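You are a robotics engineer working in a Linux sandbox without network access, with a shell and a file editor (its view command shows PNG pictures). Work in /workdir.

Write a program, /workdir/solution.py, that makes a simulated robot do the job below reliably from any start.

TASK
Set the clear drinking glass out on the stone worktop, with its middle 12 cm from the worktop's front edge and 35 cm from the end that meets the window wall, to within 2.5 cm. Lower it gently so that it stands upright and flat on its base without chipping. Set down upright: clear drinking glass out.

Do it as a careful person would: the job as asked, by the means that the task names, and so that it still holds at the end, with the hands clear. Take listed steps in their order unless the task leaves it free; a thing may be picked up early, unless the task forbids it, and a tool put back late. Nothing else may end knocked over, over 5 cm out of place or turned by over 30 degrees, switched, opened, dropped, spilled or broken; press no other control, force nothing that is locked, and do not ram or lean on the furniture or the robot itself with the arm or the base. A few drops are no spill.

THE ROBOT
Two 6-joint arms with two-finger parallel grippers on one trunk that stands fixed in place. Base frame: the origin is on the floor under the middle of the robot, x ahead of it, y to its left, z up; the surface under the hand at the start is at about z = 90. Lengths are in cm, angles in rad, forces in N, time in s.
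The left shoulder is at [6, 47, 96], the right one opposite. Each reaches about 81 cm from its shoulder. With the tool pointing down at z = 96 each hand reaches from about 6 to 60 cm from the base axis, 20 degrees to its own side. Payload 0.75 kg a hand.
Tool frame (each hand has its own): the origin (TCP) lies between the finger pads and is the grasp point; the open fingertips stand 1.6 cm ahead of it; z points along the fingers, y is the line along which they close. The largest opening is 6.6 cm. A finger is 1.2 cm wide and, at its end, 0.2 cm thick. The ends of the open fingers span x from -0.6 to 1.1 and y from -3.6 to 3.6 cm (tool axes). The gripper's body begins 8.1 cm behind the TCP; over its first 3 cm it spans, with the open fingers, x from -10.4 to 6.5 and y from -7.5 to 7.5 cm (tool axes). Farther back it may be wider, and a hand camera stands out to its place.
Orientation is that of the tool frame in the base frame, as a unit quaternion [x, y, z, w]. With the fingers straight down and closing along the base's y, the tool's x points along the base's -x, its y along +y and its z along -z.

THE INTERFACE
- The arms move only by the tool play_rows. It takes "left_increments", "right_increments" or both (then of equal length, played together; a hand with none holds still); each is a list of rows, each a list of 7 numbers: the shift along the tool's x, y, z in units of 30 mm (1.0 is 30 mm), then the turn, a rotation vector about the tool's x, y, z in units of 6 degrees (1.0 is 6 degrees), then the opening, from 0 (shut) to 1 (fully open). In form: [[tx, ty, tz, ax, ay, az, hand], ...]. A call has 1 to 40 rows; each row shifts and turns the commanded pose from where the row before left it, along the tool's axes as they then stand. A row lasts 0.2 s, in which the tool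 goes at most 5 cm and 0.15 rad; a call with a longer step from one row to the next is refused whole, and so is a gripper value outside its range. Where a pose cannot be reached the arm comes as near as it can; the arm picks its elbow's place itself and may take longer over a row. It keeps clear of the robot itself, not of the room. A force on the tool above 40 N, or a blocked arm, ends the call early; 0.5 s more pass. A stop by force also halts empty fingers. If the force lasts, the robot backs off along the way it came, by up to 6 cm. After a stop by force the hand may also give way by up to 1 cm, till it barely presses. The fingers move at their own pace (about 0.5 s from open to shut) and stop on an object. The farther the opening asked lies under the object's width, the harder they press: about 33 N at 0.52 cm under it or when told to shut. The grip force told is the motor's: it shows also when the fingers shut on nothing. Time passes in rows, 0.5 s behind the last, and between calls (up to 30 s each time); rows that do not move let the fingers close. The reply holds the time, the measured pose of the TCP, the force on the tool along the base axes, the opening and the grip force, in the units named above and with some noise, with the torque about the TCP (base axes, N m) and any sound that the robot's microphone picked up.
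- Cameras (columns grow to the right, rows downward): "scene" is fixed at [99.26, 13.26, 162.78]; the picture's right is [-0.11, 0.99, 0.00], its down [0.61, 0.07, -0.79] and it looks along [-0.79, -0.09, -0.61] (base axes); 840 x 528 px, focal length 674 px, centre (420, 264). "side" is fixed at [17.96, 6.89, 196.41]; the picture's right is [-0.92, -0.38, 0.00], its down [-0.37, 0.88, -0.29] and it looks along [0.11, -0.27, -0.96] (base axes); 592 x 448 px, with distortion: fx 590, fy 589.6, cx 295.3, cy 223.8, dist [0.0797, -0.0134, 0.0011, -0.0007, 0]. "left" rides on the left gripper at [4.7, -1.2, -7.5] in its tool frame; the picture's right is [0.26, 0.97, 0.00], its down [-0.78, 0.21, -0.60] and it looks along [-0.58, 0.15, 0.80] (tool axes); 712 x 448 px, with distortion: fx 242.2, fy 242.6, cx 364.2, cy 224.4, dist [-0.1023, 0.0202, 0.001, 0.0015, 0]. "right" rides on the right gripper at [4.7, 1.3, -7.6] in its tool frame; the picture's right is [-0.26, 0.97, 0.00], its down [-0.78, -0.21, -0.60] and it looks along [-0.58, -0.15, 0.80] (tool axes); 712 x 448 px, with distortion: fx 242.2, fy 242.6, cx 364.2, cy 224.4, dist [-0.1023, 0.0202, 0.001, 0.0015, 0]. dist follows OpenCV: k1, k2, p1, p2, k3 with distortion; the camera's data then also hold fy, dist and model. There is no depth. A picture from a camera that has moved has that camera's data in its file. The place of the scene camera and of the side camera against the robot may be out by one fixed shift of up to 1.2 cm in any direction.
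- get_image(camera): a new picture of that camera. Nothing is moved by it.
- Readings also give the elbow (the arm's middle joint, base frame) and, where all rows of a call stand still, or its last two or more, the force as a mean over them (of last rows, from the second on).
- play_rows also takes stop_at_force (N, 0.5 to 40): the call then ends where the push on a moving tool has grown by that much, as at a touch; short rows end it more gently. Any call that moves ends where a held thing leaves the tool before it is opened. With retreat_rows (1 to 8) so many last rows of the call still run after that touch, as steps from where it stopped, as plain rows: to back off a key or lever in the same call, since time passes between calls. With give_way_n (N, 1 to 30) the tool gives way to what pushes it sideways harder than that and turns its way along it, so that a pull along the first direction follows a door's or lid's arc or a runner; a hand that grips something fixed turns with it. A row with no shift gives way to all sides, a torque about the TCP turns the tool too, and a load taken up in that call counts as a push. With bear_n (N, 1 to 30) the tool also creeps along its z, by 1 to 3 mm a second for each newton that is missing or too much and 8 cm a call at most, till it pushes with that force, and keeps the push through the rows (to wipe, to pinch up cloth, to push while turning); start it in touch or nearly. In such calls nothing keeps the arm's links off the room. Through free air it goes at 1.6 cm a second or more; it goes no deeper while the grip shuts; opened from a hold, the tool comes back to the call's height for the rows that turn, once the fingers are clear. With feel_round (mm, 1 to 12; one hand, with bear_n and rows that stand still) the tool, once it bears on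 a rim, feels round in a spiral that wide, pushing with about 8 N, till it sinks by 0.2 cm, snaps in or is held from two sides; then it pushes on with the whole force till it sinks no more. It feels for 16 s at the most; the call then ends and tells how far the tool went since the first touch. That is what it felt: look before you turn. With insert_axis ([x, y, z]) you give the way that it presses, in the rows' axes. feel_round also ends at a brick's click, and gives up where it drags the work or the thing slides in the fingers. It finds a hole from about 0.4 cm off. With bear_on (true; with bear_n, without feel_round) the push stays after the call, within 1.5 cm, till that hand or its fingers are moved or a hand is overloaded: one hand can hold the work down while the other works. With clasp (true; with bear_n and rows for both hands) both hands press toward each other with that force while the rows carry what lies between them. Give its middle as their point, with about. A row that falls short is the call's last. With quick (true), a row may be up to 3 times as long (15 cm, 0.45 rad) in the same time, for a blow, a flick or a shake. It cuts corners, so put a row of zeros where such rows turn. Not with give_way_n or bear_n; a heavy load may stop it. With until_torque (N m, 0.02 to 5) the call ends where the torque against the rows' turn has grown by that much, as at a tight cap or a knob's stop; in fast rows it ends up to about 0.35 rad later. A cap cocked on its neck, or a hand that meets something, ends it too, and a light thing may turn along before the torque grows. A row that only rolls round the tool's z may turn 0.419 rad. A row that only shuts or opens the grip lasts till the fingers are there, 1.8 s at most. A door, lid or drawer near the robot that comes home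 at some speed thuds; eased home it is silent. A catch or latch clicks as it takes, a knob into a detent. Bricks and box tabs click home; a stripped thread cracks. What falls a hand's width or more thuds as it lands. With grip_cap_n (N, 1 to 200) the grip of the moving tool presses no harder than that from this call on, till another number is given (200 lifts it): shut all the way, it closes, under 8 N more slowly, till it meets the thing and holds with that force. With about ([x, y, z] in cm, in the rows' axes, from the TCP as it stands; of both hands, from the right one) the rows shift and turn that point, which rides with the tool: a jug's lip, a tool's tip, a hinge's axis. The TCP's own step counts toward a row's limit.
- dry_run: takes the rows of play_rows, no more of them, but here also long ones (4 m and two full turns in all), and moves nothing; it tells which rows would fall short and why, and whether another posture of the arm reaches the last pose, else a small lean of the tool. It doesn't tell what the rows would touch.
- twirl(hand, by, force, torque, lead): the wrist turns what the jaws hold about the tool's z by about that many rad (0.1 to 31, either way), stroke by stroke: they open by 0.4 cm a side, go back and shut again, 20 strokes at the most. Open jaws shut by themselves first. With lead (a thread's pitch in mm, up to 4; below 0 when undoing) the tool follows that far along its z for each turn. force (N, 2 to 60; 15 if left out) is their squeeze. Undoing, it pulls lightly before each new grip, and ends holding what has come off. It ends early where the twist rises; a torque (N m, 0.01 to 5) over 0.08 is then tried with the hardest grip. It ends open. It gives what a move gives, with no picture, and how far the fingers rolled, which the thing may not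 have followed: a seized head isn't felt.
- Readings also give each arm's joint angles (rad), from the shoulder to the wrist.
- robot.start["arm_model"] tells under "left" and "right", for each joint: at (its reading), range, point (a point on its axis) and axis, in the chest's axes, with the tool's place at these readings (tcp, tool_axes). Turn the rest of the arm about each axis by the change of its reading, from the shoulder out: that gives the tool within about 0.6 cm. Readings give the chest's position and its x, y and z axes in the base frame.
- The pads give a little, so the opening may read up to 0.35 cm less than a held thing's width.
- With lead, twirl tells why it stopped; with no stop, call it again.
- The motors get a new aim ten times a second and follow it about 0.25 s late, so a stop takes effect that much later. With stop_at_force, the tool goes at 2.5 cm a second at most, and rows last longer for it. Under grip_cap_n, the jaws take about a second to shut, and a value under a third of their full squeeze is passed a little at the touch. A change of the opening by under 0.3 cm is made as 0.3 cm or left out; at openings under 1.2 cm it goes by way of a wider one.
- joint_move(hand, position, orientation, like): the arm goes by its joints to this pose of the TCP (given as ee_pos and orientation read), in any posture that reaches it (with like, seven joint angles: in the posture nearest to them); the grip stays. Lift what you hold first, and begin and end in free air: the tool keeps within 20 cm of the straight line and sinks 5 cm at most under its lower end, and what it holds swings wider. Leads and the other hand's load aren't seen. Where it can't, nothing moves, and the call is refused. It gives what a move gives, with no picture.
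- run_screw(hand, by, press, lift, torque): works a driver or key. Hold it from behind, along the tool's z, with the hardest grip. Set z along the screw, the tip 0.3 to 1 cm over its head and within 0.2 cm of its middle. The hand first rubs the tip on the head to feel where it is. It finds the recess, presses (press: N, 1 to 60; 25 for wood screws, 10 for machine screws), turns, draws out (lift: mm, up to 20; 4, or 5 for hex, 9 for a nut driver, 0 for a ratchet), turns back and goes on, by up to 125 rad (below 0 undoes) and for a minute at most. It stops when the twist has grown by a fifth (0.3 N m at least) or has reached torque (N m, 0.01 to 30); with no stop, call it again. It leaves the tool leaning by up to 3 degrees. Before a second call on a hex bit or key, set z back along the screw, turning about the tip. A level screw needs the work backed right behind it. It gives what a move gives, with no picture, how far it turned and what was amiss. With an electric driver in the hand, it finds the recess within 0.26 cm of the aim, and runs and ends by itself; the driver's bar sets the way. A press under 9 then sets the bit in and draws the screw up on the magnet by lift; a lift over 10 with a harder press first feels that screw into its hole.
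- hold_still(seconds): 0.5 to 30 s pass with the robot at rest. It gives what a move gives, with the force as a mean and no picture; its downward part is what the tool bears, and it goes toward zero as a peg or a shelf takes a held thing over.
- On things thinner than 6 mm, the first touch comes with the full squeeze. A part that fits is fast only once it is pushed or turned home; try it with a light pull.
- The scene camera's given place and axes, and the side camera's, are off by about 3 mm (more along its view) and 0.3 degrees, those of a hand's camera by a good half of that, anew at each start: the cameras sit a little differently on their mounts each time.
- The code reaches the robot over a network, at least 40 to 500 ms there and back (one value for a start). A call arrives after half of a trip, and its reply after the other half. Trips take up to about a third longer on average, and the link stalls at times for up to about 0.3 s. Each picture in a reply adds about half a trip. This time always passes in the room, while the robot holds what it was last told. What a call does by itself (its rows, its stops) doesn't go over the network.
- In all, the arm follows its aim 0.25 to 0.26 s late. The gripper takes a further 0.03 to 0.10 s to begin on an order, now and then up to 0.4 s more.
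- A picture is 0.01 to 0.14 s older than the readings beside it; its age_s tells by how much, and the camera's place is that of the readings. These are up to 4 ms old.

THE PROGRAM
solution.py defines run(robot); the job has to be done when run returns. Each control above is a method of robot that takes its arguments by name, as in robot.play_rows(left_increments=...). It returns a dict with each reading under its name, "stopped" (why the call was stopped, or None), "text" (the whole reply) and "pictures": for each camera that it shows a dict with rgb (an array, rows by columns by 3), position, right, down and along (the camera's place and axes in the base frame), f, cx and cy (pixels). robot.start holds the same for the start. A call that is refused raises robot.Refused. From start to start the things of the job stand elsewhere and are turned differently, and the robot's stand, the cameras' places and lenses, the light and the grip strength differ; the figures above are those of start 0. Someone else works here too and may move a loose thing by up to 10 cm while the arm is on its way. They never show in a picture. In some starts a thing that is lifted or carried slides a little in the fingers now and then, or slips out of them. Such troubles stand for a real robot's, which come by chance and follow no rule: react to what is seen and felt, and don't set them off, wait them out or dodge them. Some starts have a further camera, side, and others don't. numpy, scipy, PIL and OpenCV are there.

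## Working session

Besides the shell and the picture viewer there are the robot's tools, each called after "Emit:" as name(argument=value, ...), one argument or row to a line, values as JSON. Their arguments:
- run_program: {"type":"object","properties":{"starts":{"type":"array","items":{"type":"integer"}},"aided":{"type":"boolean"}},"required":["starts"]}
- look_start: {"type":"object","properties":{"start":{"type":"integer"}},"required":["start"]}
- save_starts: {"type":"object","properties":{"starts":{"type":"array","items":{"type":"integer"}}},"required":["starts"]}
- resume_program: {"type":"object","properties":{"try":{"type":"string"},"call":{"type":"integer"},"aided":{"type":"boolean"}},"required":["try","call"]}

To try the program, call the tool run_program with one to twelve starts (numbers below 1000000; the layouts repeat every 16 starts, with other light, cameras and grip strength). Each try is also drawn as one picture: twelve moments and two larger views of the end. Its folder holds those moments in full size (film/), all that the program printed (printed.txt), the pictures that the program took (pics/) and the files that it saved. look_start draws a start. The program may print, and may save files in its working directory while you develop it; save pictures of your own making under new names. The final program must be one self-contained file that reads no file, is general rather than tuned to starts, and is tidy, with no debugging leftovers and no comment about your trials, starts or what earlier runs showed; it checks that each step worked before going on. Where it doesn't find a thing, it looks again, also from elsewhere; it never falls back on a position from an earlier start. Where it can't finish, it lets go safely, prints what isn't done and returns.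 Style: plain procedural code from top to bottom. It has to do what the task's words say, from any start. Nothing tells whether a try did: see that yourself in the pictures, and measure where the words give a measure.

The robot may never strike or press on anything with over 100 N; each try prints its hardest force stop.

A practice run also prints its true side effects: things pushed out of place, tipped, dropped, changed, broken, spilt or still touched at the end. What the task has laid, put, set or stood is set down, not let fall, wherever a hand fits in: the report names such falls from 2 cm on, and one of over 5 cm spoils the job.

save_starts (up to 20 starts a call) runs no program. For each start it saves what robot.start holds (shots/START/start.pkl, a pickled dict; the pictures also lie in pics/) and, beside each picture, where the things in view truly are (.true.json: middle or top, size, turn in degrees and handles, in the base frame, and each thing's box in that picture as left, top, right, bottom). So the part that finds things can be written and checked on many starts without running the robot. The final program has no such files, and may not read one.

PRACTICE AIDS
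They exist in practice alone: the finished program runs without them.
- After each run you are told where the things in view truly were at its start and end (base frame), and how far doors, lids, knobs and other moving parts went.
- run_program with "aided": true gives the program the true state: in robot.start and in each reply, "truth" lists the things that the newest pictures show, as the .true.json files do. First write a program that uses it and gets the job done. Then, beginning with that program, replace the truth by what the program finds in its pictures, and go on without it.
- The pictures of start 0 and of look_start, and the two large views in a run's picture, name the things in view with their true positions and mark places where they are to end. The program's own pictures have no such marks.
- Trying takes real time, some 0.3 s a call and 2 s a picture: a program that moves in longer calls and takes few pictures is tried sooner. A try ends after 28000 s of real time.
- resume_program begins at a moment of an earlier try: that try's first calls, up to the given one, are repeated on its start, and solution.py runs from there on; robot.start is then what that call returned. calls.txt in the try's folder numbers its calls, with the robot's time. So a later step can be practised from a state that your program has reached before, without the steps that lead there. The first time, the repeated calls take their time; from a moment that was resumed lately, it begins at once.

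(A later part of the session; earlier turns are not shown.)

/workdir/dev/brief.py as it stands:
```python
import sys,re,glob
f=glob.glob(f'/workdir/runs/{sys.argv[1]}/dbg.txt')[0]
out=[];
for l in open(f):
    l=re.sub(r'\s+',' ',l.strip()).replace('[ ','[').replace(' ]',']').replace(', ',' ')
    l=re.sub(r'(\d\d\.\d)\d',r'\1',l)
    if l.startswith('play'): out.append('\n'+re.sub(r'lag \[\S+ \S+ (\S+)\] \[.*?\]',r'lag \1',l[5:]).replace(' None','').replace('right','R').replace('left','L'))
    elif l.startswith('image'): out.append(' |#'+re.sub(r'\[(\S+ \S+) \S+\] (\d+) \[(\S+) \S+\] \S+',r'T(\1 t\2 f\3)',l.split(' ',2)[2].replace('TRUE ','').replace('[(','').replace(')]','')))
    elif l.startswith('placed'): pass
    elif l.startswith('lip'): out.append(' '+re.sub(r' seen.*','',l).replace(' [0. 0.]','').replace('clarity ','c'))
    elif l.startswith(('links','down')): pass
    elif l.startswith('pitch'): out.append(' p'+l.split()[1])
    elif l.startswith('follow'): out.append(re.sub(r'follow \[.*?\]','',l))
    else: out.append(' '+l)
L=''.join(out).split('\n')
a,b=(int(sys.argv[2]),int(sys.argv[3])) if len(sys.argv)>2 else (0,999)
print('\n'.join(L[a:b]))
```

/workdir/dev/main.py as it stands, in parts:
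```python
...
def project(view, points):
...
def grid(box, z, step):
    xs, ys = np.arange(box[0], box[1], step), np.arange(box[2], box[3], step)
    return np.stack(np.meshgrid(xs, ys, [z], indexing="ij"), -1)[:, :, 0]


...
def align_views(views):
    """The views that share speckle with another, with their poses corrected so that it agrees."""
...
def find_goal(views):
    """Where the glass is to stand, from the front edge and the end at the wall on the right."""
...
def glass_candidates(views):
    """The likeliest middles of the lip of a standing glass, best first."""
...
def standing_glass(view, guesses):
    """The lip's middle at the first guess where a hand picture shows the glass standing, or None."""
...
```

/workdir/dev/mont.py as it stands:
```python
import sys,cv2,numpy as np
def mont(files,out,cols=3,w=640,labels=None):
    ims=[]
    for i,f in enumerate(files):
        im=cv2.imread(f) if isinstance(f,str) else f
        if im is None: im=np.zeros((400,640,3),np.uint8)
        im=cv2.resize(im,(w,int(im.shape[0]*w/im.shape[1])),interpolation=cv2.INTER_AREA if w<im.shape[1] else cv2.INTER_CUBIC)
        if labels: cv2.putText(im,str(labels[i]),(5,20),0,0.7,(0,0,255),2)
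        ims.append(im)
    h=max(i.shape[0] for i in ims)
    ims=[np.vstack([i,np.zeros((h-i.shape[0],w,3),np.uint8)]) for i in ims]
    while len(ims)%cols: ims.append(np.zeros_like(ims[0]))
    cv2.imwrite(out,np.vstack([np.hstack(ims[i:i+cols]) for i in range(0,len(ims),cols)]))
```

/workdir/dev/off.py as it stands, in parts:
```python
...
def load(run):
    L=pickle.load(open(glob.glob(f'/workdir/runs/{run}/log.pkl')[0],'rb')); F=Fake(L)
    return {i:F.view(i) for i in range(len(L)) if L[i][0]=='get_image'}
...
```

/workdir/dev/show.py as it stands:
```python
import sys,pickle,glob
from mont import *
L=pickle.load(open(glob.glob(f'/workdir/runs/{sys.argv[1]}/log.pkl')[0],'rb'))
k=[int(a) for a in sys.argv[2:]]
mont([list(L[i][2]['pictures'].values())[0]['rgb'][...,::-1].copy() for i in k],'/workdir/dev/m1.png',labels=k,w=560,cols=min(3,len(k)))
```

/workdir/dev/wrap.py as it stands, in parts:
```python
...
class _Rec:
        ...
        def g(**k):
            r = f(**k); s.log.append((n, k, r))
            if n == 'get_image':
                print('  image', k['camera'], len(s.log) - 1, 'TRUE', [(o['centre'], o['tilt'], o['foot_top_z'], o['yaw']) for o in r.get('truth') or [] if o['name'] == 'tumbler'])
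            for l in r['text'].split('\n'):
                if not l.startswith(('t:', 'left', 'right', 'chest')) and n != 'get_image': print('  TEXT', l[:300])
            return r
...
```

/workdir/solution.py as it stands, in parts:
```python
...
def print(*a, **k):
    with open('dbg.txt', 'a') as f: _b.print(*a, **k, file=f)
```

```bash
cd /workdir && python3 dev/brief.py 010_start21 2 70 | cut -c1-230
```

```text
R 3.9 [42.7 -32.1 118.1] lag 0.1 F 30 gap 6.6 0.0 |#5 T(49.6 -4.7 t0 f90.0)
R 6.5 [37. -20.0 118.2] lag 0.28 F 9 gap 6.6 0.0 |#7 T(49.6 -4.7 t0 f90.0) edge [0. 35.1 0.44 0.05 97.8 0.08] edge [90. -65.1 0.55 0.09 25.0 0.05] goal [47.1 -30.1] cand [49.3 -4.65] 2.24 cand [47.7 -17.2] 0.13 cand [24.3 -16.8] 0
R 11.7 [36.3 -41.3 115.6] lag -0.37 F 17 gap 6.6 0.2 ROUND left [49.1 -4.79 99.3] p42.0
L 17.3 [44.1 -4.1 107.9] lag -0.92 F 33 gap 3.3 0.0 |#10 T(49.6 -4.7 t0 f90.0) lip [49.1 -4.64 99.1] c0.52 p42.0
L 19.6 [46.0 -6.81 102.2] lag -0.43 F 6 gap 3.3 0.0 |#12 T(53.2 4.3 t0 f90.0) lip [49.2 -4.35 98.8] c0.05
L 21.5 [46.0 -6.55 103.8] lag -3.61 F 9 gap 3.3 0.1
L 22.9 [45.8 -6.16 107.2] lag -3.31 F 34 gap 3.3 0.1 |#15 T(53.2 4.3 t0 f90.0) cand [52.9 4.2] 0.18 lip [52.7 4.27 99.1] c0.54 ROUND left [52.7 4.27 99.1] p31.0
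L 25.2 [47.7 4.05 106.5] lag -2.17 F 12 gap 3.3 0.1 |#17 T(53.2 4.3 t0 f90.0) lip [52.7 4.31 99.2] c0.75 p31.0
L 27.5 [50.0 1.76 102.0] lag -0.63 F 16 gap 3.3 0.0 |#19 T(53.2 4.3 t0 f90.0) lip [52.7 4.32 99.2] c0.76 p31.0
L 29.8 [50.6 1.52 98.0] lag -0.72 F 31 gap 3.3 0.0 |#21 T(53.2 4.3 t0 f90.0) lip [52.8 4.3 99.0] c0.57 missing [0.06 -0.14 -0.04]
L 31.7 [50.7 1.66 98.0] lag -0.69 F 5 gap 0.48 28.4
L 33.1 [50.7 1.69 98.1] lag -2.36 F 11 gap 0.48 27.8
L 34.4 [50.6 1.67 98.2] lag -3.89 F 14 gap 0.48 28.1
L 35.8 [50.6 1.76 99.4] lag -4.18 F 15 gap 0.48 27.7 |#26 T(52.8 4.4 t3 f91.0) [-0.3 2.7] like 0.54 depth 1.05 clr 1.17
L 38.9 [41.8 -2.61 100.7] lag -2.73 F 28 gap 0.24 27.9 |#28 T(44.9 -0.3 t0 f90.0) [-2.6 3.7] like 0.35 depth -0.93 clr 0.37 |#29 T(44.9 -0.3 t0 f90.0) [-2.7 3.6] like 0.99 depth -0.93 clr 0.38
L 42.2 [41.6 -2.58 100.6] lag -1.91 F 29 gap 0.24 28.4 |#31 T(44.8 -0.3 t0 f90.0) [-3. 4.2] like 0.80 depth -0.92 clr 0.44
L 44.1 [41.5 -2.3 101.4] lag -1.04 F 26 gap 0.24 28.0 |#33 T(44.0 0.0 t6 f89.8) [3.6 3.2] like 0.67 depth -0.98 clr 0.71
L 46.1 [41.4 -2.38 101.] lag -0.89 F 9 gap 0.24 27.9 |#35 T(44.3 0.2 t4 f89.9) [1.2 0.6] like 0.83 depth -0.99 clr 0.80
L 48.8 [41.4 -2.76 100.8] lag -0.34 F 20 gap 0.24 27.6 |#37 T(44.5 -0.1 t3 f89.9) [-2.3 0.3] like 0.80 depth -0.97 clr 0.61
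L 50.7 [41.3 -2.54 100.6] lag -0.31 F 28 gap 0.24 27.8 |#39 T(44.4 0.1 t1 f90.0) [-2.3 1.8] like 0.71 depth -0.92 clr 0.57
L 52.6 [41.3 -2.52 100.7] lag -0.12 F 29 gap 0.24 28.0 |#41 T(44.4 0.1 t2 f90.0) [-2.3 1.4] like 0.69 depth -0.87 clr 0.61
L 54.5 [41.5 -2.57 100.7] lag 0.04 F 26 gap 0.24 28.3 |#43 T(44.5 0.0 t2 f89.9) [-1.7 1.3] like 0.78 depth -0.84 clr 0.66
L 56.5 [41.4 -2.66 100.6] lag 0.17 F 33 gap 0.24 27.7 |#45 T(44.4 0.0 t2 f89.9) [-2.7 0.8] like 0.85 depth -0.81 clr 0.63
L 58.4 [41.4 -2.62 100.6] lag 0.27 F 33 gap 0.24 28.0 |#47 T(44.5 0.0 t2 f89.9) [-1.9 1.] like 0.83 depth -0.79 clr 0.65
L 60.4 [41.5 -2.58 100.6] lag 0.42 F 29 gap 0.26 28.5 |#49 T(44.5 0.0 t2 f89.9) [-1.8 1.3] like 0.88 depth -0.76 clr 0.66
L 62.4 [41.5 -2.6 100.5] lag 0.57 F 21 gap 0.26 28.2 |#51 T(44.4 0.0 t2 f90.0) [-2.3 1.1] like 0.92 depth -0.75 clr 0.64
L 64.4 [41.6 -2.33 100.6] lag 0.76 F 17 gap 0.26 28.5 |#53 T(44.5 0.2 t0 f90.0) [-1.7 2.4] like 0.83 depth -0.73 clr 0.57
L 66.5 [41.5 -2.23 100.6] lag 1. F 12 gap 0.26 28.0 |#55 T(44.4 0.3 t0 f90.0) [-1.7 2.7] like 0.92 depth -0.74 clr 0.58
L 68.1 [41.3 -2. 100.6] lag 1.26 F 11 gap 0.26 28.0 |#57 T(44.2 0.5 t0 f90.0) [-1.6 2.5] like 0.89 depth -0.75 clr 0.56
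L 70.0 [41.1 -1.76 100.6] lag 0.24 F 12 gap 0.26 27.5 |#59 T(44.0 0.8 t0 f90.0) [-1.9 2.5] like 0.85 depth -0.75 clr 0.56
L 72.0 [40.8 -1.53 100.6] lag 0.46 F 15 gap 0.26 27.6 |#61 T(43.8 1.0 t0 f90.0) [-2.2 2.6] like 0.85 depth -0.74 clr 0.59
L 74.0 [40.7 -1.38 100.6] lag 0.73 F 18 gap 0.26 27.6 |#63 T(43.6 1.2 t1 f90.0) [-2.4 2.4] like 0.89 depth -0.74 clr 0.60
L 75.3 [40.7 -1.38 100.6] lag 0.94 F 20 gap 0.26 28.1 |#65 T(43.6 1.2 t1 f90.0) [-2.4 2.4] like 0.98 depth -0.74 clr 0.60
L 77.3 [40.3 -1.07 100.7] lag 0.28 F 15 gap 0.24 27.6 |#67 T(43.3 1.4 t3 f89.9) [-4.1 3.4] like 0.76 depth -0.69 clr 0.67
L 79.3 [40.1 -1. 100.7] lag 0.47 F 18 gap 0.24 28.2
L 80.9 [40.3 -0.59 98.0] lag -2.15 F 4 gap 3.34 0.1
L 83.2 [39.3 0.54 104.3] lag -4.72 F 32 gap 3.34 0.1
L 84.6 [39. 1.1 107.0] lag -4.66 F 39 gap 3.34 0.2
L 88.3 [34.9 42.7 111.8] lag -4.11 F 16 gap 6.6 0.1 |#73 T(43.5 1.4 t0 f90.0)  |#74 T(43.5 1.4 t0 f90.0) cand [43.2 1.5] 0.77 cand [47.7 -17.2] 0.14 cand [35.7 20.8] 0.1
R 92.6 [36.4 -7.31 114.0] lag 0.02 F 28 gap 6.6 0.1 |#76 T(43.5 1.4 t0 f90.0) cand [43.2 1.5] 0.77 lip [43.0 1.32 99.3] c0.91 ROUND right [43.0 1.32 99.3] p24.0
R 94.7 [38.1 0.36 108.7] lag -0.05 F 9 gap 3.3 0.1 |#78 T(43.5 1.4 t0 f90.0) lip [42.9 1.34 99.3] c0.90 p24.0
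R 97.0 [40.1 3.37 103.2] lag 0.36 F 11 gap 3.3 0.0 |#80 T(43.5 1.4 t0 f90.0) lip [43.0 1.4 99.2] c0.79 p24.0
R 99.5 [40.2 3.7 97.5] lag 0.19 F 6 gap 3.3 0.0 |#82 T(43.5 1.4 t0 f90.0) lip [43.0 1.36 99.2] c0.54 missing [0.01 -0.03 0.21]
R 101.4 [40.1 3.7 97.4] lag 0.12 F 18 gap 0.4 27.9
R 102.8 [40.1 3.67 97.4] lag -1.59 F 19 gap 0.4 28.4
R 104.1 [40.1 3.64 97.5] lag -3.2 F 12 gap 0.4 28.4
R 105.5 [39.8 3.63 99.7] lag -2.63 F 10 gap 0.33 28.5 |#87 T(42.9 1.4 t2 f90.0) [0.3 -2.3] like 0.50 depth -0.20 clr 0.09
R 107.4 [39.8 3.63 100.7] lag -3.24 F 11 gap 0.32 28.0
R 108.8 [39.9 3.58 101.7] lag -2.89 F 30 gap 0.32 28.4 |#90 T(43.1 1.5 t4 f92.0) [-0.8 -4.3] like 0.83 depth -0.20 clr 1.98 |#91 T(43.1 1.5 t4 f92.0) [-0.7 -4.2] like 0.99 depth -0.20 clr 2.09
R 112.3 [39.7 3.12 102.6] lag -0.61 F 33 gap 0.32 27.9 |#93 T(42.9 0.9 t2 f93.0) [-1.1 -2.] like 0.86 depth -0.20 clr 3.01
R 116.0 [39.8 3.15 100.9] lag -0.03 F 3 gap 0.32 28.0 |#95 T(43.0 0.8 t1 f91.4) [-0.7 -0.5] like 0.85 depth -0.20 clr 1.42
R 118.2 [39.8 3.11 100.1] lag -0.19 F 6 gap 0.32 28.0 |#97 T(42.9 0.8 t0 f90.7) [-0. 0.1] like 0.88 depth -0.20 clr 0.68
R 120.8 [39.8 3.2 99.5] lag -0.11 F 9 gap 0.32 28.5 |#99 T(42.9 0.8 t0 f90.1) [0.1 0.2] like 0.92 depth -0.20 clr 0.09
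R 122.7 [39.8 3.17 99.3] lag 0.06 F 23 gap 0.32 28.4 |#101 T(42.9 0.8 t0 f90.0) [-0. 0.1] like 0.89 depth -0.19 clr 0.00
R 124.7 [39.8 3.28 99.3] lag 0.36 F 19 gap 0.32 27.8 |#103 T(43.0 0.9 t0 f90.0) [0. 0.2] like 0.91 depth -0.22 clr -0.04
R 126.8 [39.7 3.26 99.2] lag 0.25 F 10 gap 3.31 0.2
R 129.0 [39.4 2.65 104.4] lag -2.29 F 16 gap 3.31 0.0
R 130.3 [39.1 2.32 106.9] lag -2.35 F 12 gap 3.31 0.0
R 134.3 [36.0 -41.3 115.2] lag -0.76 F 9 gap 6.6 0.0 |#108 T(43.0 0.9 t0 f90.0)  |#109 T(43.0 0.9 t0 f90.0) cand [42.7 0.9] 0.7 cand [47.7 -17.2] 0.13 cand [44.7 -40.2] 0.08
R 138.6 [36.3 -7.54 113.9] lag -0.03 F 27 gap 6.6 0.1 |#111 T(43.0 0.9 t0 f90.0) cand [42.7 0.9] 0.73 lip [42.5 0.76 99.3] c0.88 ROUND right [42.5 0.76 99.3] p22.0
R 140.6 [37.5 -0.46 108.7] lag -0.09 F 30 gap 3.3 0.1 |#113 T(43.0 0.9 t0 f90.0) lip [42.5 0.8 99.4] c0.90 p22.0
R 143.0 [39.6 2.83 103.3] lag 0.48 F 10 gap 3.3 0.0 |#115 T(43.0 0.9 t0 f90.0) lip [42.5 0.82 99.3] c0.86 p22.0
R 145.7 [39.6 3.01 97.7] lag 0.52 F 8 gap 3.3 0.0 |#117 T(43.0 0.9 t0 f90.0) lip [42.5 0.88 99.2] c0.70 missing [0.14 0.12 -0.07]
R 147.6 [39.6 3.02 97.6] lag 0.48 F 12 gap 0.46 28.0
R 148.9 [39.5 2.97 97.6] lag -1.21 F 15 gap 0.46 27.7
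R 150.4 [39.5 2.97 97.7] lag -2.81 F 29 gap 0.46 28.3
R 151.7 [39.4 3. 99.0] lag -3.06 F 13 gap 0.46 28.0 |#122 T(42.4 0.6 t5 f91.0) [-0.9 -4.1] like 0.57 depth 1.55 clr 1.09
R 154.8 [41.4 -6.74 99.5] lag -2.12 F 25 gap 0.4 27.7 |#124 T(44.2 -9.5 t4 f91.5) [-1.7 -2.8] like 0.70 depth 1.55 clr 1.54
```

```bash
cd /workdir && python3 dev/brief.py 010_start14 3 32 | cut -c1-200
```

```text
R 7.1 [36.9 -20.1 118.2] lag 0.22 F 29 gap 6.6 0.1 |#7 T(46.4 -11.0 t0 f90.0) edge [0. 30.4 0.51 0.07 108.1 0.07] edge [90. -64.9 0.51 0.1 25.0 0.05] goal [42.4 -29.9] cand [46.3 -10.9] 2.46 cand [24.
R 12.7 [36.3 -41.5 115.6] lag -0.39 F 15 gap 6.6 0.0 ROUND left [46.2 -11.1 99.2] p42.0
L 17.8 [41.4 -9.94 108.2] lag -0.56 F 23 gap 3.3 0.0 |#10 T(46.4 -11.0 t0 f90.0) lip [46.3 -10.9 99.2] c0.72 p42.0
L 20.4 [43.1 -13.0 102.3] lag -0.39 F 10 gap 3.3 0.0 |#12 T(46.4 -11.0 t0 f90.0) lip [46.3 -10.9 99.2] c0.58 p42.0
L 22.9 [43.3 -13.3 98.6] lag -0.5 F 9 gap 3.3 0.0 |#14 T(46.4 -11.0 t0 f90.0) lip [45.7 -10.8 99.3] c0.43 missing [-0.6 0.26 0.32]
L 24.9 [43.5 -13.3 97.7] lag -1.41 F 30 gap 3.31 0.0
L 26.6 [43.4 -13.1 98.4] lag -0.76 F 27 gap 0.7 21.1
L 28.1 [43.2 -13.2 99.6] lag -1.18 F 26 gap 0.63 21.5
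L 29.5 [43.2 -13.2 99.0] lag -2.25 F 21 gap 0.63 20.4
L 31.0 [43.2 -13.3 98.7] lag -3.59 F 33 gap 0.63 20.9
L 32.5 [43.2 -13.2 99.1] lag -4.56 F 27 gap 0.63 20.7
L 34.0 [43.2 -13.2 100.0] lag -4.63 F 38 gap 0.63 20.9 |#22 T(45.9 -11.7 t7 f91.1) [-0.8 7.6] like 0.64 depth 1.28 clr 1.22
L 37.9 [37.4 -2.16 99.7] lag -3.01 F 19 gap 0.61 21.3 |#24 T(40.2 -0.1 t1 f91.5) [-0.9 0.9] like 0.68 depth 1.30 clr 1.56 |#25 T(40.2 -0.1 t1 f91.5) [-0.9 0.8] like 1.00 depth 1.30 clr 1.59
L 41.1 [37.3 -2.14 99.7] lag -2.27 F 13 gap 0.61 21.3 |#27 T(40.0 0.0 t1 f91.4) [-0.6 0.7] like 0.90 depth 1.30 clr 1.53
L 43.6 [37.1 -1.94 99.4] lag -1.8 F 5 gap 0.61 20.8 |#29 T(39.8 0.2 t0 f91.2) [-0.4 0.3] like 0.87 depth 1.30 clr 1.28
L 46.7 [37.1 -2. 99.2] lag -1.18 F 9 gap 0.61 20.4 |#31 T(39.9 0.2 t0 f91.0) [-0.7 0.8] like 0.97 depth 1.30 clr 1.04
L 49.8 [37.1 -1.88 98.6] lag -0.94 F 7 gap 0.61 20.9 |#33 T(39.8 0.2 t1 f90.4) [-1. 0.9] like 0.87 depth 1.32 clr 0.49
L 52.8 [37.2 -1.98 98.4] lag -0.34 F 5 gap 0.61 21.2 |#35 T(39.9 0.1 t1 f90.1) [-1.2 1.4] like 0.93 depth 1.34 clr 0.29
L 55.2 [37.2 -1.98 98.2] lag -0.18 F 10 gap 0.63 21.1 |#37 T(39.9 0.1 t1 f90.0) [-1.7 0.9] like 0.88 depth 1.34 clr 0.09
L 57.5 [37.2 -2.04 98.2] lag 0.07 F 18 gap 0.63 20.9 |#39 T(39.9 0.1 t0 f90.0) [-1.8 0.5] like 0.90 depth 1.32 clr 0.07
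L 59.7 [37.2 -2.04 98.2] lag 0.37 F 18 gap 0.63 20.9 |#41 T(39.9 0.1 t1 f90.0) [-1.8 0.7] like 0.94 depth 1.33 clr 0.09
L 62.1 [37.2 -1.99 98.2] lag 0.67 F 17 gap 0.63 21.0 |#43 T(39.9 0.1 t1 f90.0) [-2.2 0.8] like 0.99 depth 1.33 clr 0.04
L 65.4 [37.2 -2.02 98.2] lag 0.69 F 4 gap 3.33 0.2
L 67.9 [36.8 -1.35 103.6] lag -2.62 F 9 gap 3.33 0.0
L 69.4 [36.5 -0.89 107.2] lag -2.39 F 10 gap 3.33 0.1
L 73.5 [35.9 41.2 115.4] lag -0.53 F 9 gap 6.6 0.0 |#48 T(39.9 0.0 t0 f90.0)  |#49 T(39.9 0.0 t0 f90.0) cand [40.0 0.] 0.45 cand [48.4 25.9] 0.08
R 78.4 [35.1 -6.82 113.9] lag -0.05 F 26 gap 6.6 0.2 |#51 T(39.9 0.0 t0 f90.0) cand [39.9 0.] 0.73 cand [55.6 -10.0] 0.12 cand [56.4 -21.6] 0.07 lip [39.8 -0.15 99.3] c0.85 ROUND right [39.8 -0.15 99.
R 80.7 [34.6 -1.2 108.7] lag -0.07 F 29 gap 3.3 0.0 |#53 T(39.9 0.0 t0 f90.0) lip [39.7 -0.1 99.3] c0.89 p16.0
R 83.4 [36.6 1.83 103.3] lag 0.53 F 8 gap 3.3 0.0 |#55 T(39.9 0.0 t0 f90.0) lip [39.8 -0.03 99.2] c0.91 p16.0
```

```bash
cd /workdir && python3 - <<'E'
import pickle,glob
for f in sorted(glob.glob('runs/*/log.pkl')):
    L=pickle.load(open(f,'rb'))
    for i,(n,k,r) in enumerate(L):
        if n!='play_rows': continue
        x=[l for l in r['text'].split('\n') if not l.startswith(('t:','left_','right_','chest','right joints allow','left joints allow'))]
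        if x or r['stopped']: print(f[5:-8],i,r['t'],r['stopped'],x)
E
python3 dev/brief.py 010_start21 70 99 | cut -c1-170; cd dev; python3 show.py 010_start21 21 26 28 33 87 90
```

```text
R 157.9 [43.7 -16.9 99.5] lag -1.44 F 21 gap 0.4 28.2 |#126 T(45.9 -20.1 t1 f91.8) [-0.1 -0.6] like 0.74 depth 1.55 clr 1.78
R 161.0 [46.1 -26.6 99.3] lag -1.19 F 19 gap 0.4 27.8 |#128 T(47.5 -30.2 t1 f91.7) [-0.2 0.2] like 0.61 depth 1.55 clr 1.68 |#129 T(47.5 -30.2 t1 f91.7) [-0.2 0.2] like 1
R 163.8 [46.2 -26.8 98.9] lag -0.78 F 16 gap 0.4 28.3 |#131 T(47.5 -30.2 t1 f91.2) [-0.4 0.1] like 0.96 depth 1.54 clr 1.22
R 166.5 [46.3 -26.8 98.3] lag -0.49 F 11 gap 0.4 28.3 |#133 T(47.6 -30.3 t1 f90.7) [-1. -0.2] like 0.95 depth 1.53 clr 0.65
R 169.0 [46.2 -26.9 97.9] lag -0.27 F 10 gap 0.4 28.0 |#135 T(47.5 -30.3 t2 f90.2) [-1.2 -0.3] like 0.95 depth 1.52 clr 0.17
R 170.9 [46.3 -26.8 97.8] lag -0.07 F 8 gap 0.4 28.4 |#137 T(47.6 -30.3 t2 f90.1) [-1.5 -0.4] like 0.98 depth 1.52 clr 0.05
R 172.8 [46.3 -26.8 97.7] lag 0.09 F 12 gap 0.4 27.7 |#139 T(47.6 -30.3 t2 f90.0) [-1.6 -0.4] like 0.97 depth 1.51 clr -0.09
R 174.8 [46.2 -26.8 97.7] lag 0.37 F 15 gap 0.4 28.1 |#141 T(47.6 -30.3 t2 f89.9) [-1.8 0.1] like 0.97 depth 1.50 clr -0.09
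R 176.9 [46.3 -26.8 97.6] lag 0.32 F 7 gap 3.3 0.0
R 179.2 [45.2 -27.5 105.5] lag -1.04 F 7 gap 3.3 0.0
R 180.6 [44.9 -27.6 106.9] lag -1.08 F 6 gap 3.3 0.1
R 182.9 [36.1 -41.2 115.1] lag -0.84 F 9 gap 6.6 0.0 |#146 T(47.7 -30.2 t0 f90.0) cand [47.5 -30.3] 0.14 lip [47.4 -30.3 99.2] c0.52 Done: the glass stands upright 0.4 cmTraceback (most recent call last):
  File "<stdin>", line 4, in <module>
ValueError: not enough values to unpack (expected 3, got 2)
```

View /workdir/dev/m1.png

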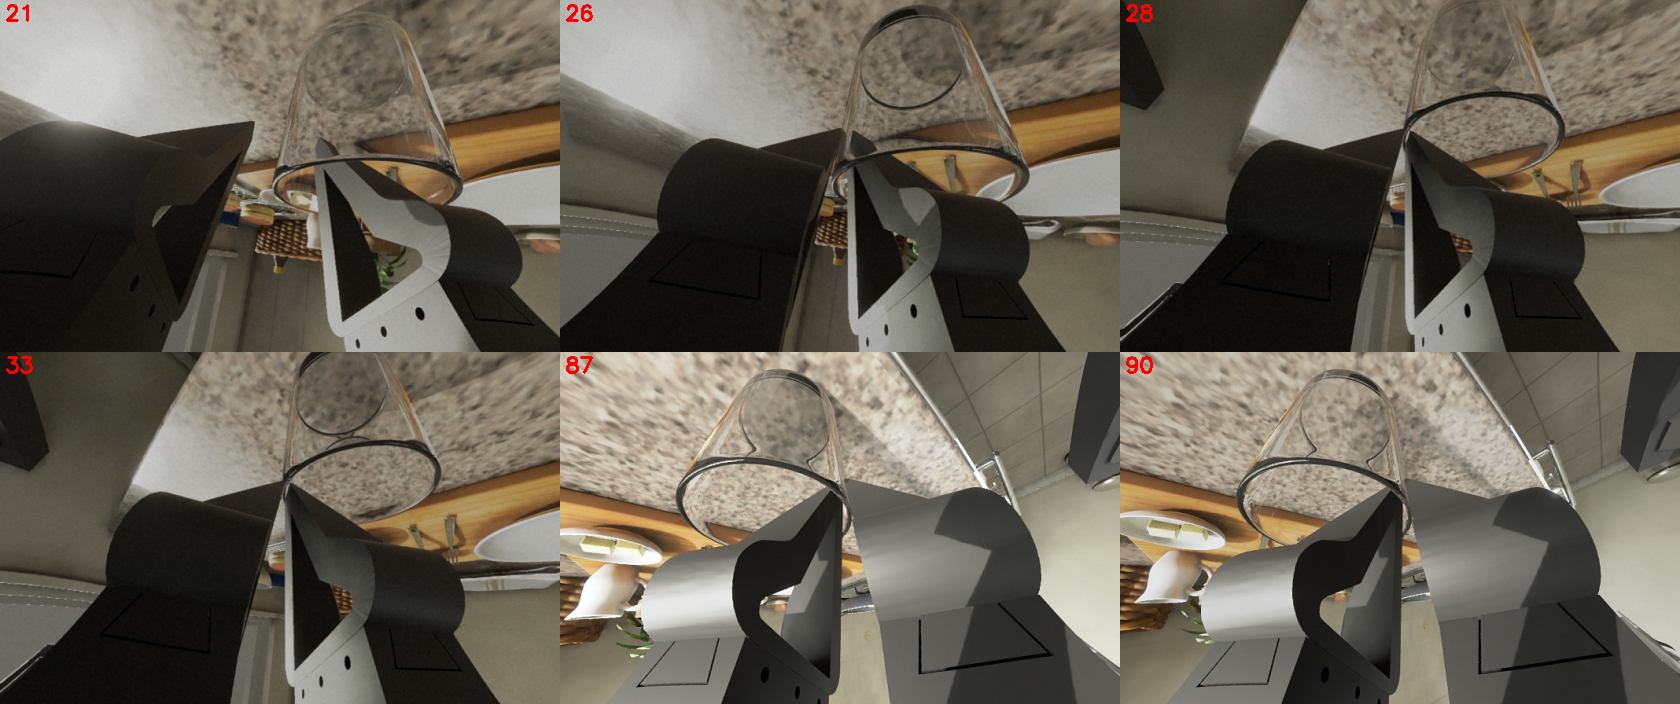

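```bash
cd /workdir && cat > dev/texts.py <<'E'
import pickle,glob,sys
for f in sorted(glob.glob(f'/workdir/runs/{sys.argv[1]}/log.pkl')):
    L=pickle.load(open(f,'rb'))
    for i,e in enumerate(L):
        n,r=e[0],e[-1]
        if n!='play_rows': continue
        x=[l for l in r['text'].split('\n') if not l.startswith(('t:','left_','right_','chest','right joints allow','left joints allow'))]
        if x or r['stopped']: print(f[14:-8],i,r['t'],r['stopped'],x)
E
python3 dev/texts.py '0*'
```

```text
005_start26 1 1.1 None ['left hand out of reach, approached as far as the arm can: row 2 (row 2: the arm is stretched; short by 0.8 cm and 0.0 rad)']
006_start9 15 20.3 None ['right hand out of reach, approached as far as the arm can: row 2 (row 2: the arm is stretched; short by 2.4 cm and 0.052 rad)']
006_start9 22 28.6 None ['right hand out of reach, approached as far as the arm can: row 1 (row 1: the arm is stretched; short by 0.4 cm and 0.0 rad)']
010_start21 56 68.1 None ['left hand out of reach, approached as far as the arm can: row 2 (row 2: the arm is stretched; short by 0.3 cm and 0.035 rad)']
010_start21 64 75.3 None ['left hand out of reach, approached as far as the arm can: row 1 (row 1: the arm is stretched; short by 0.3 cm and 0.017 rad)']
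```

```bash
cd /workdir && cat > dev/fz.py <<'E'
import pickle,glob,sys,numpy as np
for f in sorted(glob.glob(f'/workdir/runs/{sys.argv[1]}/log.pkl')):
    L=pickle.load(open(f,'rb')); out=[]
    for i,(n,k,r) in enumerate(L[:-1]):
        if n!='play_rows': continue
        h=list(k)[0].split('_')[0]; op=list(k.values())[0][-1][-1]
        p=np.array(r[h+'_ee_pos']); F=np.array(r[h+'_ft_force']); T=np.array(r[h+'_wrist_torque'])*100
        d=p-[6,47 if h=='left' else -47,96]; R=np.hypot(*d[:2]); ax=np.cross(d,[0,0,1])/R
        S=(np.cross(d,F)+T)@ax/R
        t=[o for o in L[i+1][2].get('truth') or [] if o['name']=='tumbler']
        if p[2]<102.5 and L[i+1][0]=='get_image': out.append(('\n  %s R%.0f free '%(h,R) if op>0 else '')+'%.0f/%.0f%s'%(F[2],S,'' if op>0 or not t else '(%.1f)'%(t[0]['foot_top_z'][0]-90)))
    print(f[14:-8],' '.join(out))
E
python3 dev/fz.py '009*'; python3 dev/fz.py '010*'
```

```text
009_start0 
  right R49 free -2/-2 -4/-5(1.1) -1/-3(1.7) 1/-2(1.8) 4/2(1.2) 3/3(1.1) 6/4(0.4) 10/8(0.0) 15/12(0.0)
009_start10 
  right R50 free 1/0 -5/-6(1.2) -0/-2(1.9) -0/-2(1.9) -1/-3(1.5) 0/-0(1.5) 4/3(1.3) 4/3(0.8) 4/3(0.0) 9/7(0.0)
009_start5 
  right R61 free -5/-4 -9/-10(1.3) 1/-1(1.9) 1/-1(1.4) -2/-3(1.6) -0/-1(1.4) 1/0(1.3) 3/2(0.7) 4/3(0.2) 5/4(0.0) 13/10(0.0)
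009_start7 
  right R63 free -1/-1 -2/-4(1.8) -1/-3(1.8) -1/-3(1.6) 0/-2(1.7) 3/1(1.2) 3/3(1.1) 6/5(0.4) 8/6(0.0) 12/9(0.0)
010_start13 
  left R63 free 6/5 
  left R63 free 7/6 -5/-6(1.0) 2/-1(1.7) 1/-0(1.6) -4/-3(1.4) 2/2(1.4) -2/-1(0.9) 4/3(0.1) 14/12(0.0) 14/12(0.0) 17/15(0.0) 
  right R58 free 8/6 
  right R56 free 3/2 -8/-8(1.6) 0/-2(1.7) 0/-2(1.7) -4/-4(1.1) 3/1(0.8) 4/2(0.3) 5/4(0.0) 15/12(-0.1)
010_start14 
  left R70 free 1/1 
  left R71 free 5/5 2/-1(1.1) -4/-5(1.5) -3/-4(1.4) -4/-4(1.2) 2/1(1.0) 3/2(0.4) 4/3(0.1) 7/6(0.0) 13/10(0.0) 13/11(0.0) 16/13(0.0) 
  right R58 free -5/-4 -7/-7(1.1) 1/-1(1.9) -1/-2(1.6) -1/-3(1.8) 2/0(1.2) 3/1(0.6) 3/2(0.1) 2/1(0.0) 10/7(0.0) 13/11(0.0)
010_start21 
  left R63 free -2/-1 
  left R64 free -8/-6 -8/-8(1.0) 3/0(0.0) 7/4(0.0) -10/-7(-0.2) -2/-1(-0.1) 13/11(-0.1) -6/-3(0.0) -6/-3(0.0) -5/-2(-0.1) -5/-2(-0.1) -5/-1(-0.1) -4/-0(-0.1) 16/14(0.0) 15/13(0.0) 11/11(0.0) 6/8(0.0) 8/10(0.0) 9/11(0.0) 16/16(0.0) 18/18(0.0) 14/15(-0.1) 
  right R61 free 2/3 -10/-9(0.0) 3/-0(2.0) -13/-9(3.0) 3/2(1.4) -1/-0(0.7) 5/4(0.1) 13/11(0.0) 13/11(0.0) 
  right R60 free 6/6 -6/-6(1.0) 2/0(1.5) 0/-2(1.8) 2/-0(1.7) 2/0(1.2) 2/1(0.7) 3/1(0.2) 3/2(0.1) 8/6(0.0) 11/9(-0.1)
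```

```bash
cd /workdir/dev && cat > t5.py <<'E'
from off import *
from mont import mont
ims=[]
for run,fx in (('009_start7',25),('009_start5',35),('009_start10',30)):
    V=load(run); ks=list(V); n=[j for j,k in enumerate(ks) if V[k]['on_hand']][2]+1
    A=align_views([V[k] for k in ks[:n]]); g=find_goal(A)
    lip=standing_glass(A[-1],glass_candidates(A)); e=lip[:2]-A[-1]['truth']['centre'][:2]
    print(run,g,e)
    for v in A[-3:]+A[:1]:
        P=grid((fx-4,fx+4,-36,-26),90,0.025); uv=project(v,P).astype(np.float32)
        im=cv2.remap(v['rgb'][...,::-1],uv,None,cv2.INTER_CUBIC).copy()
        for x,c in((fx+e[0],(0,255,0)),(g[0]-12,(0,0,255))):
            r=int((x-fx+4)/0.025); cv2.line(im,(0,r),(80,r),c,1)
        ims.append(im)
mont(ims,'m1.png',cols=4,w=400)
E
python3 t5.py
```

```text
009_start7 [ 37.5 -30.4] [-0.03 -0.17]
009_start5 [ 47.58 -30.11] [-0.01 -0.14]
009_start10 [ 42.3 -30.1] [-0.19 -0.1 ]
```

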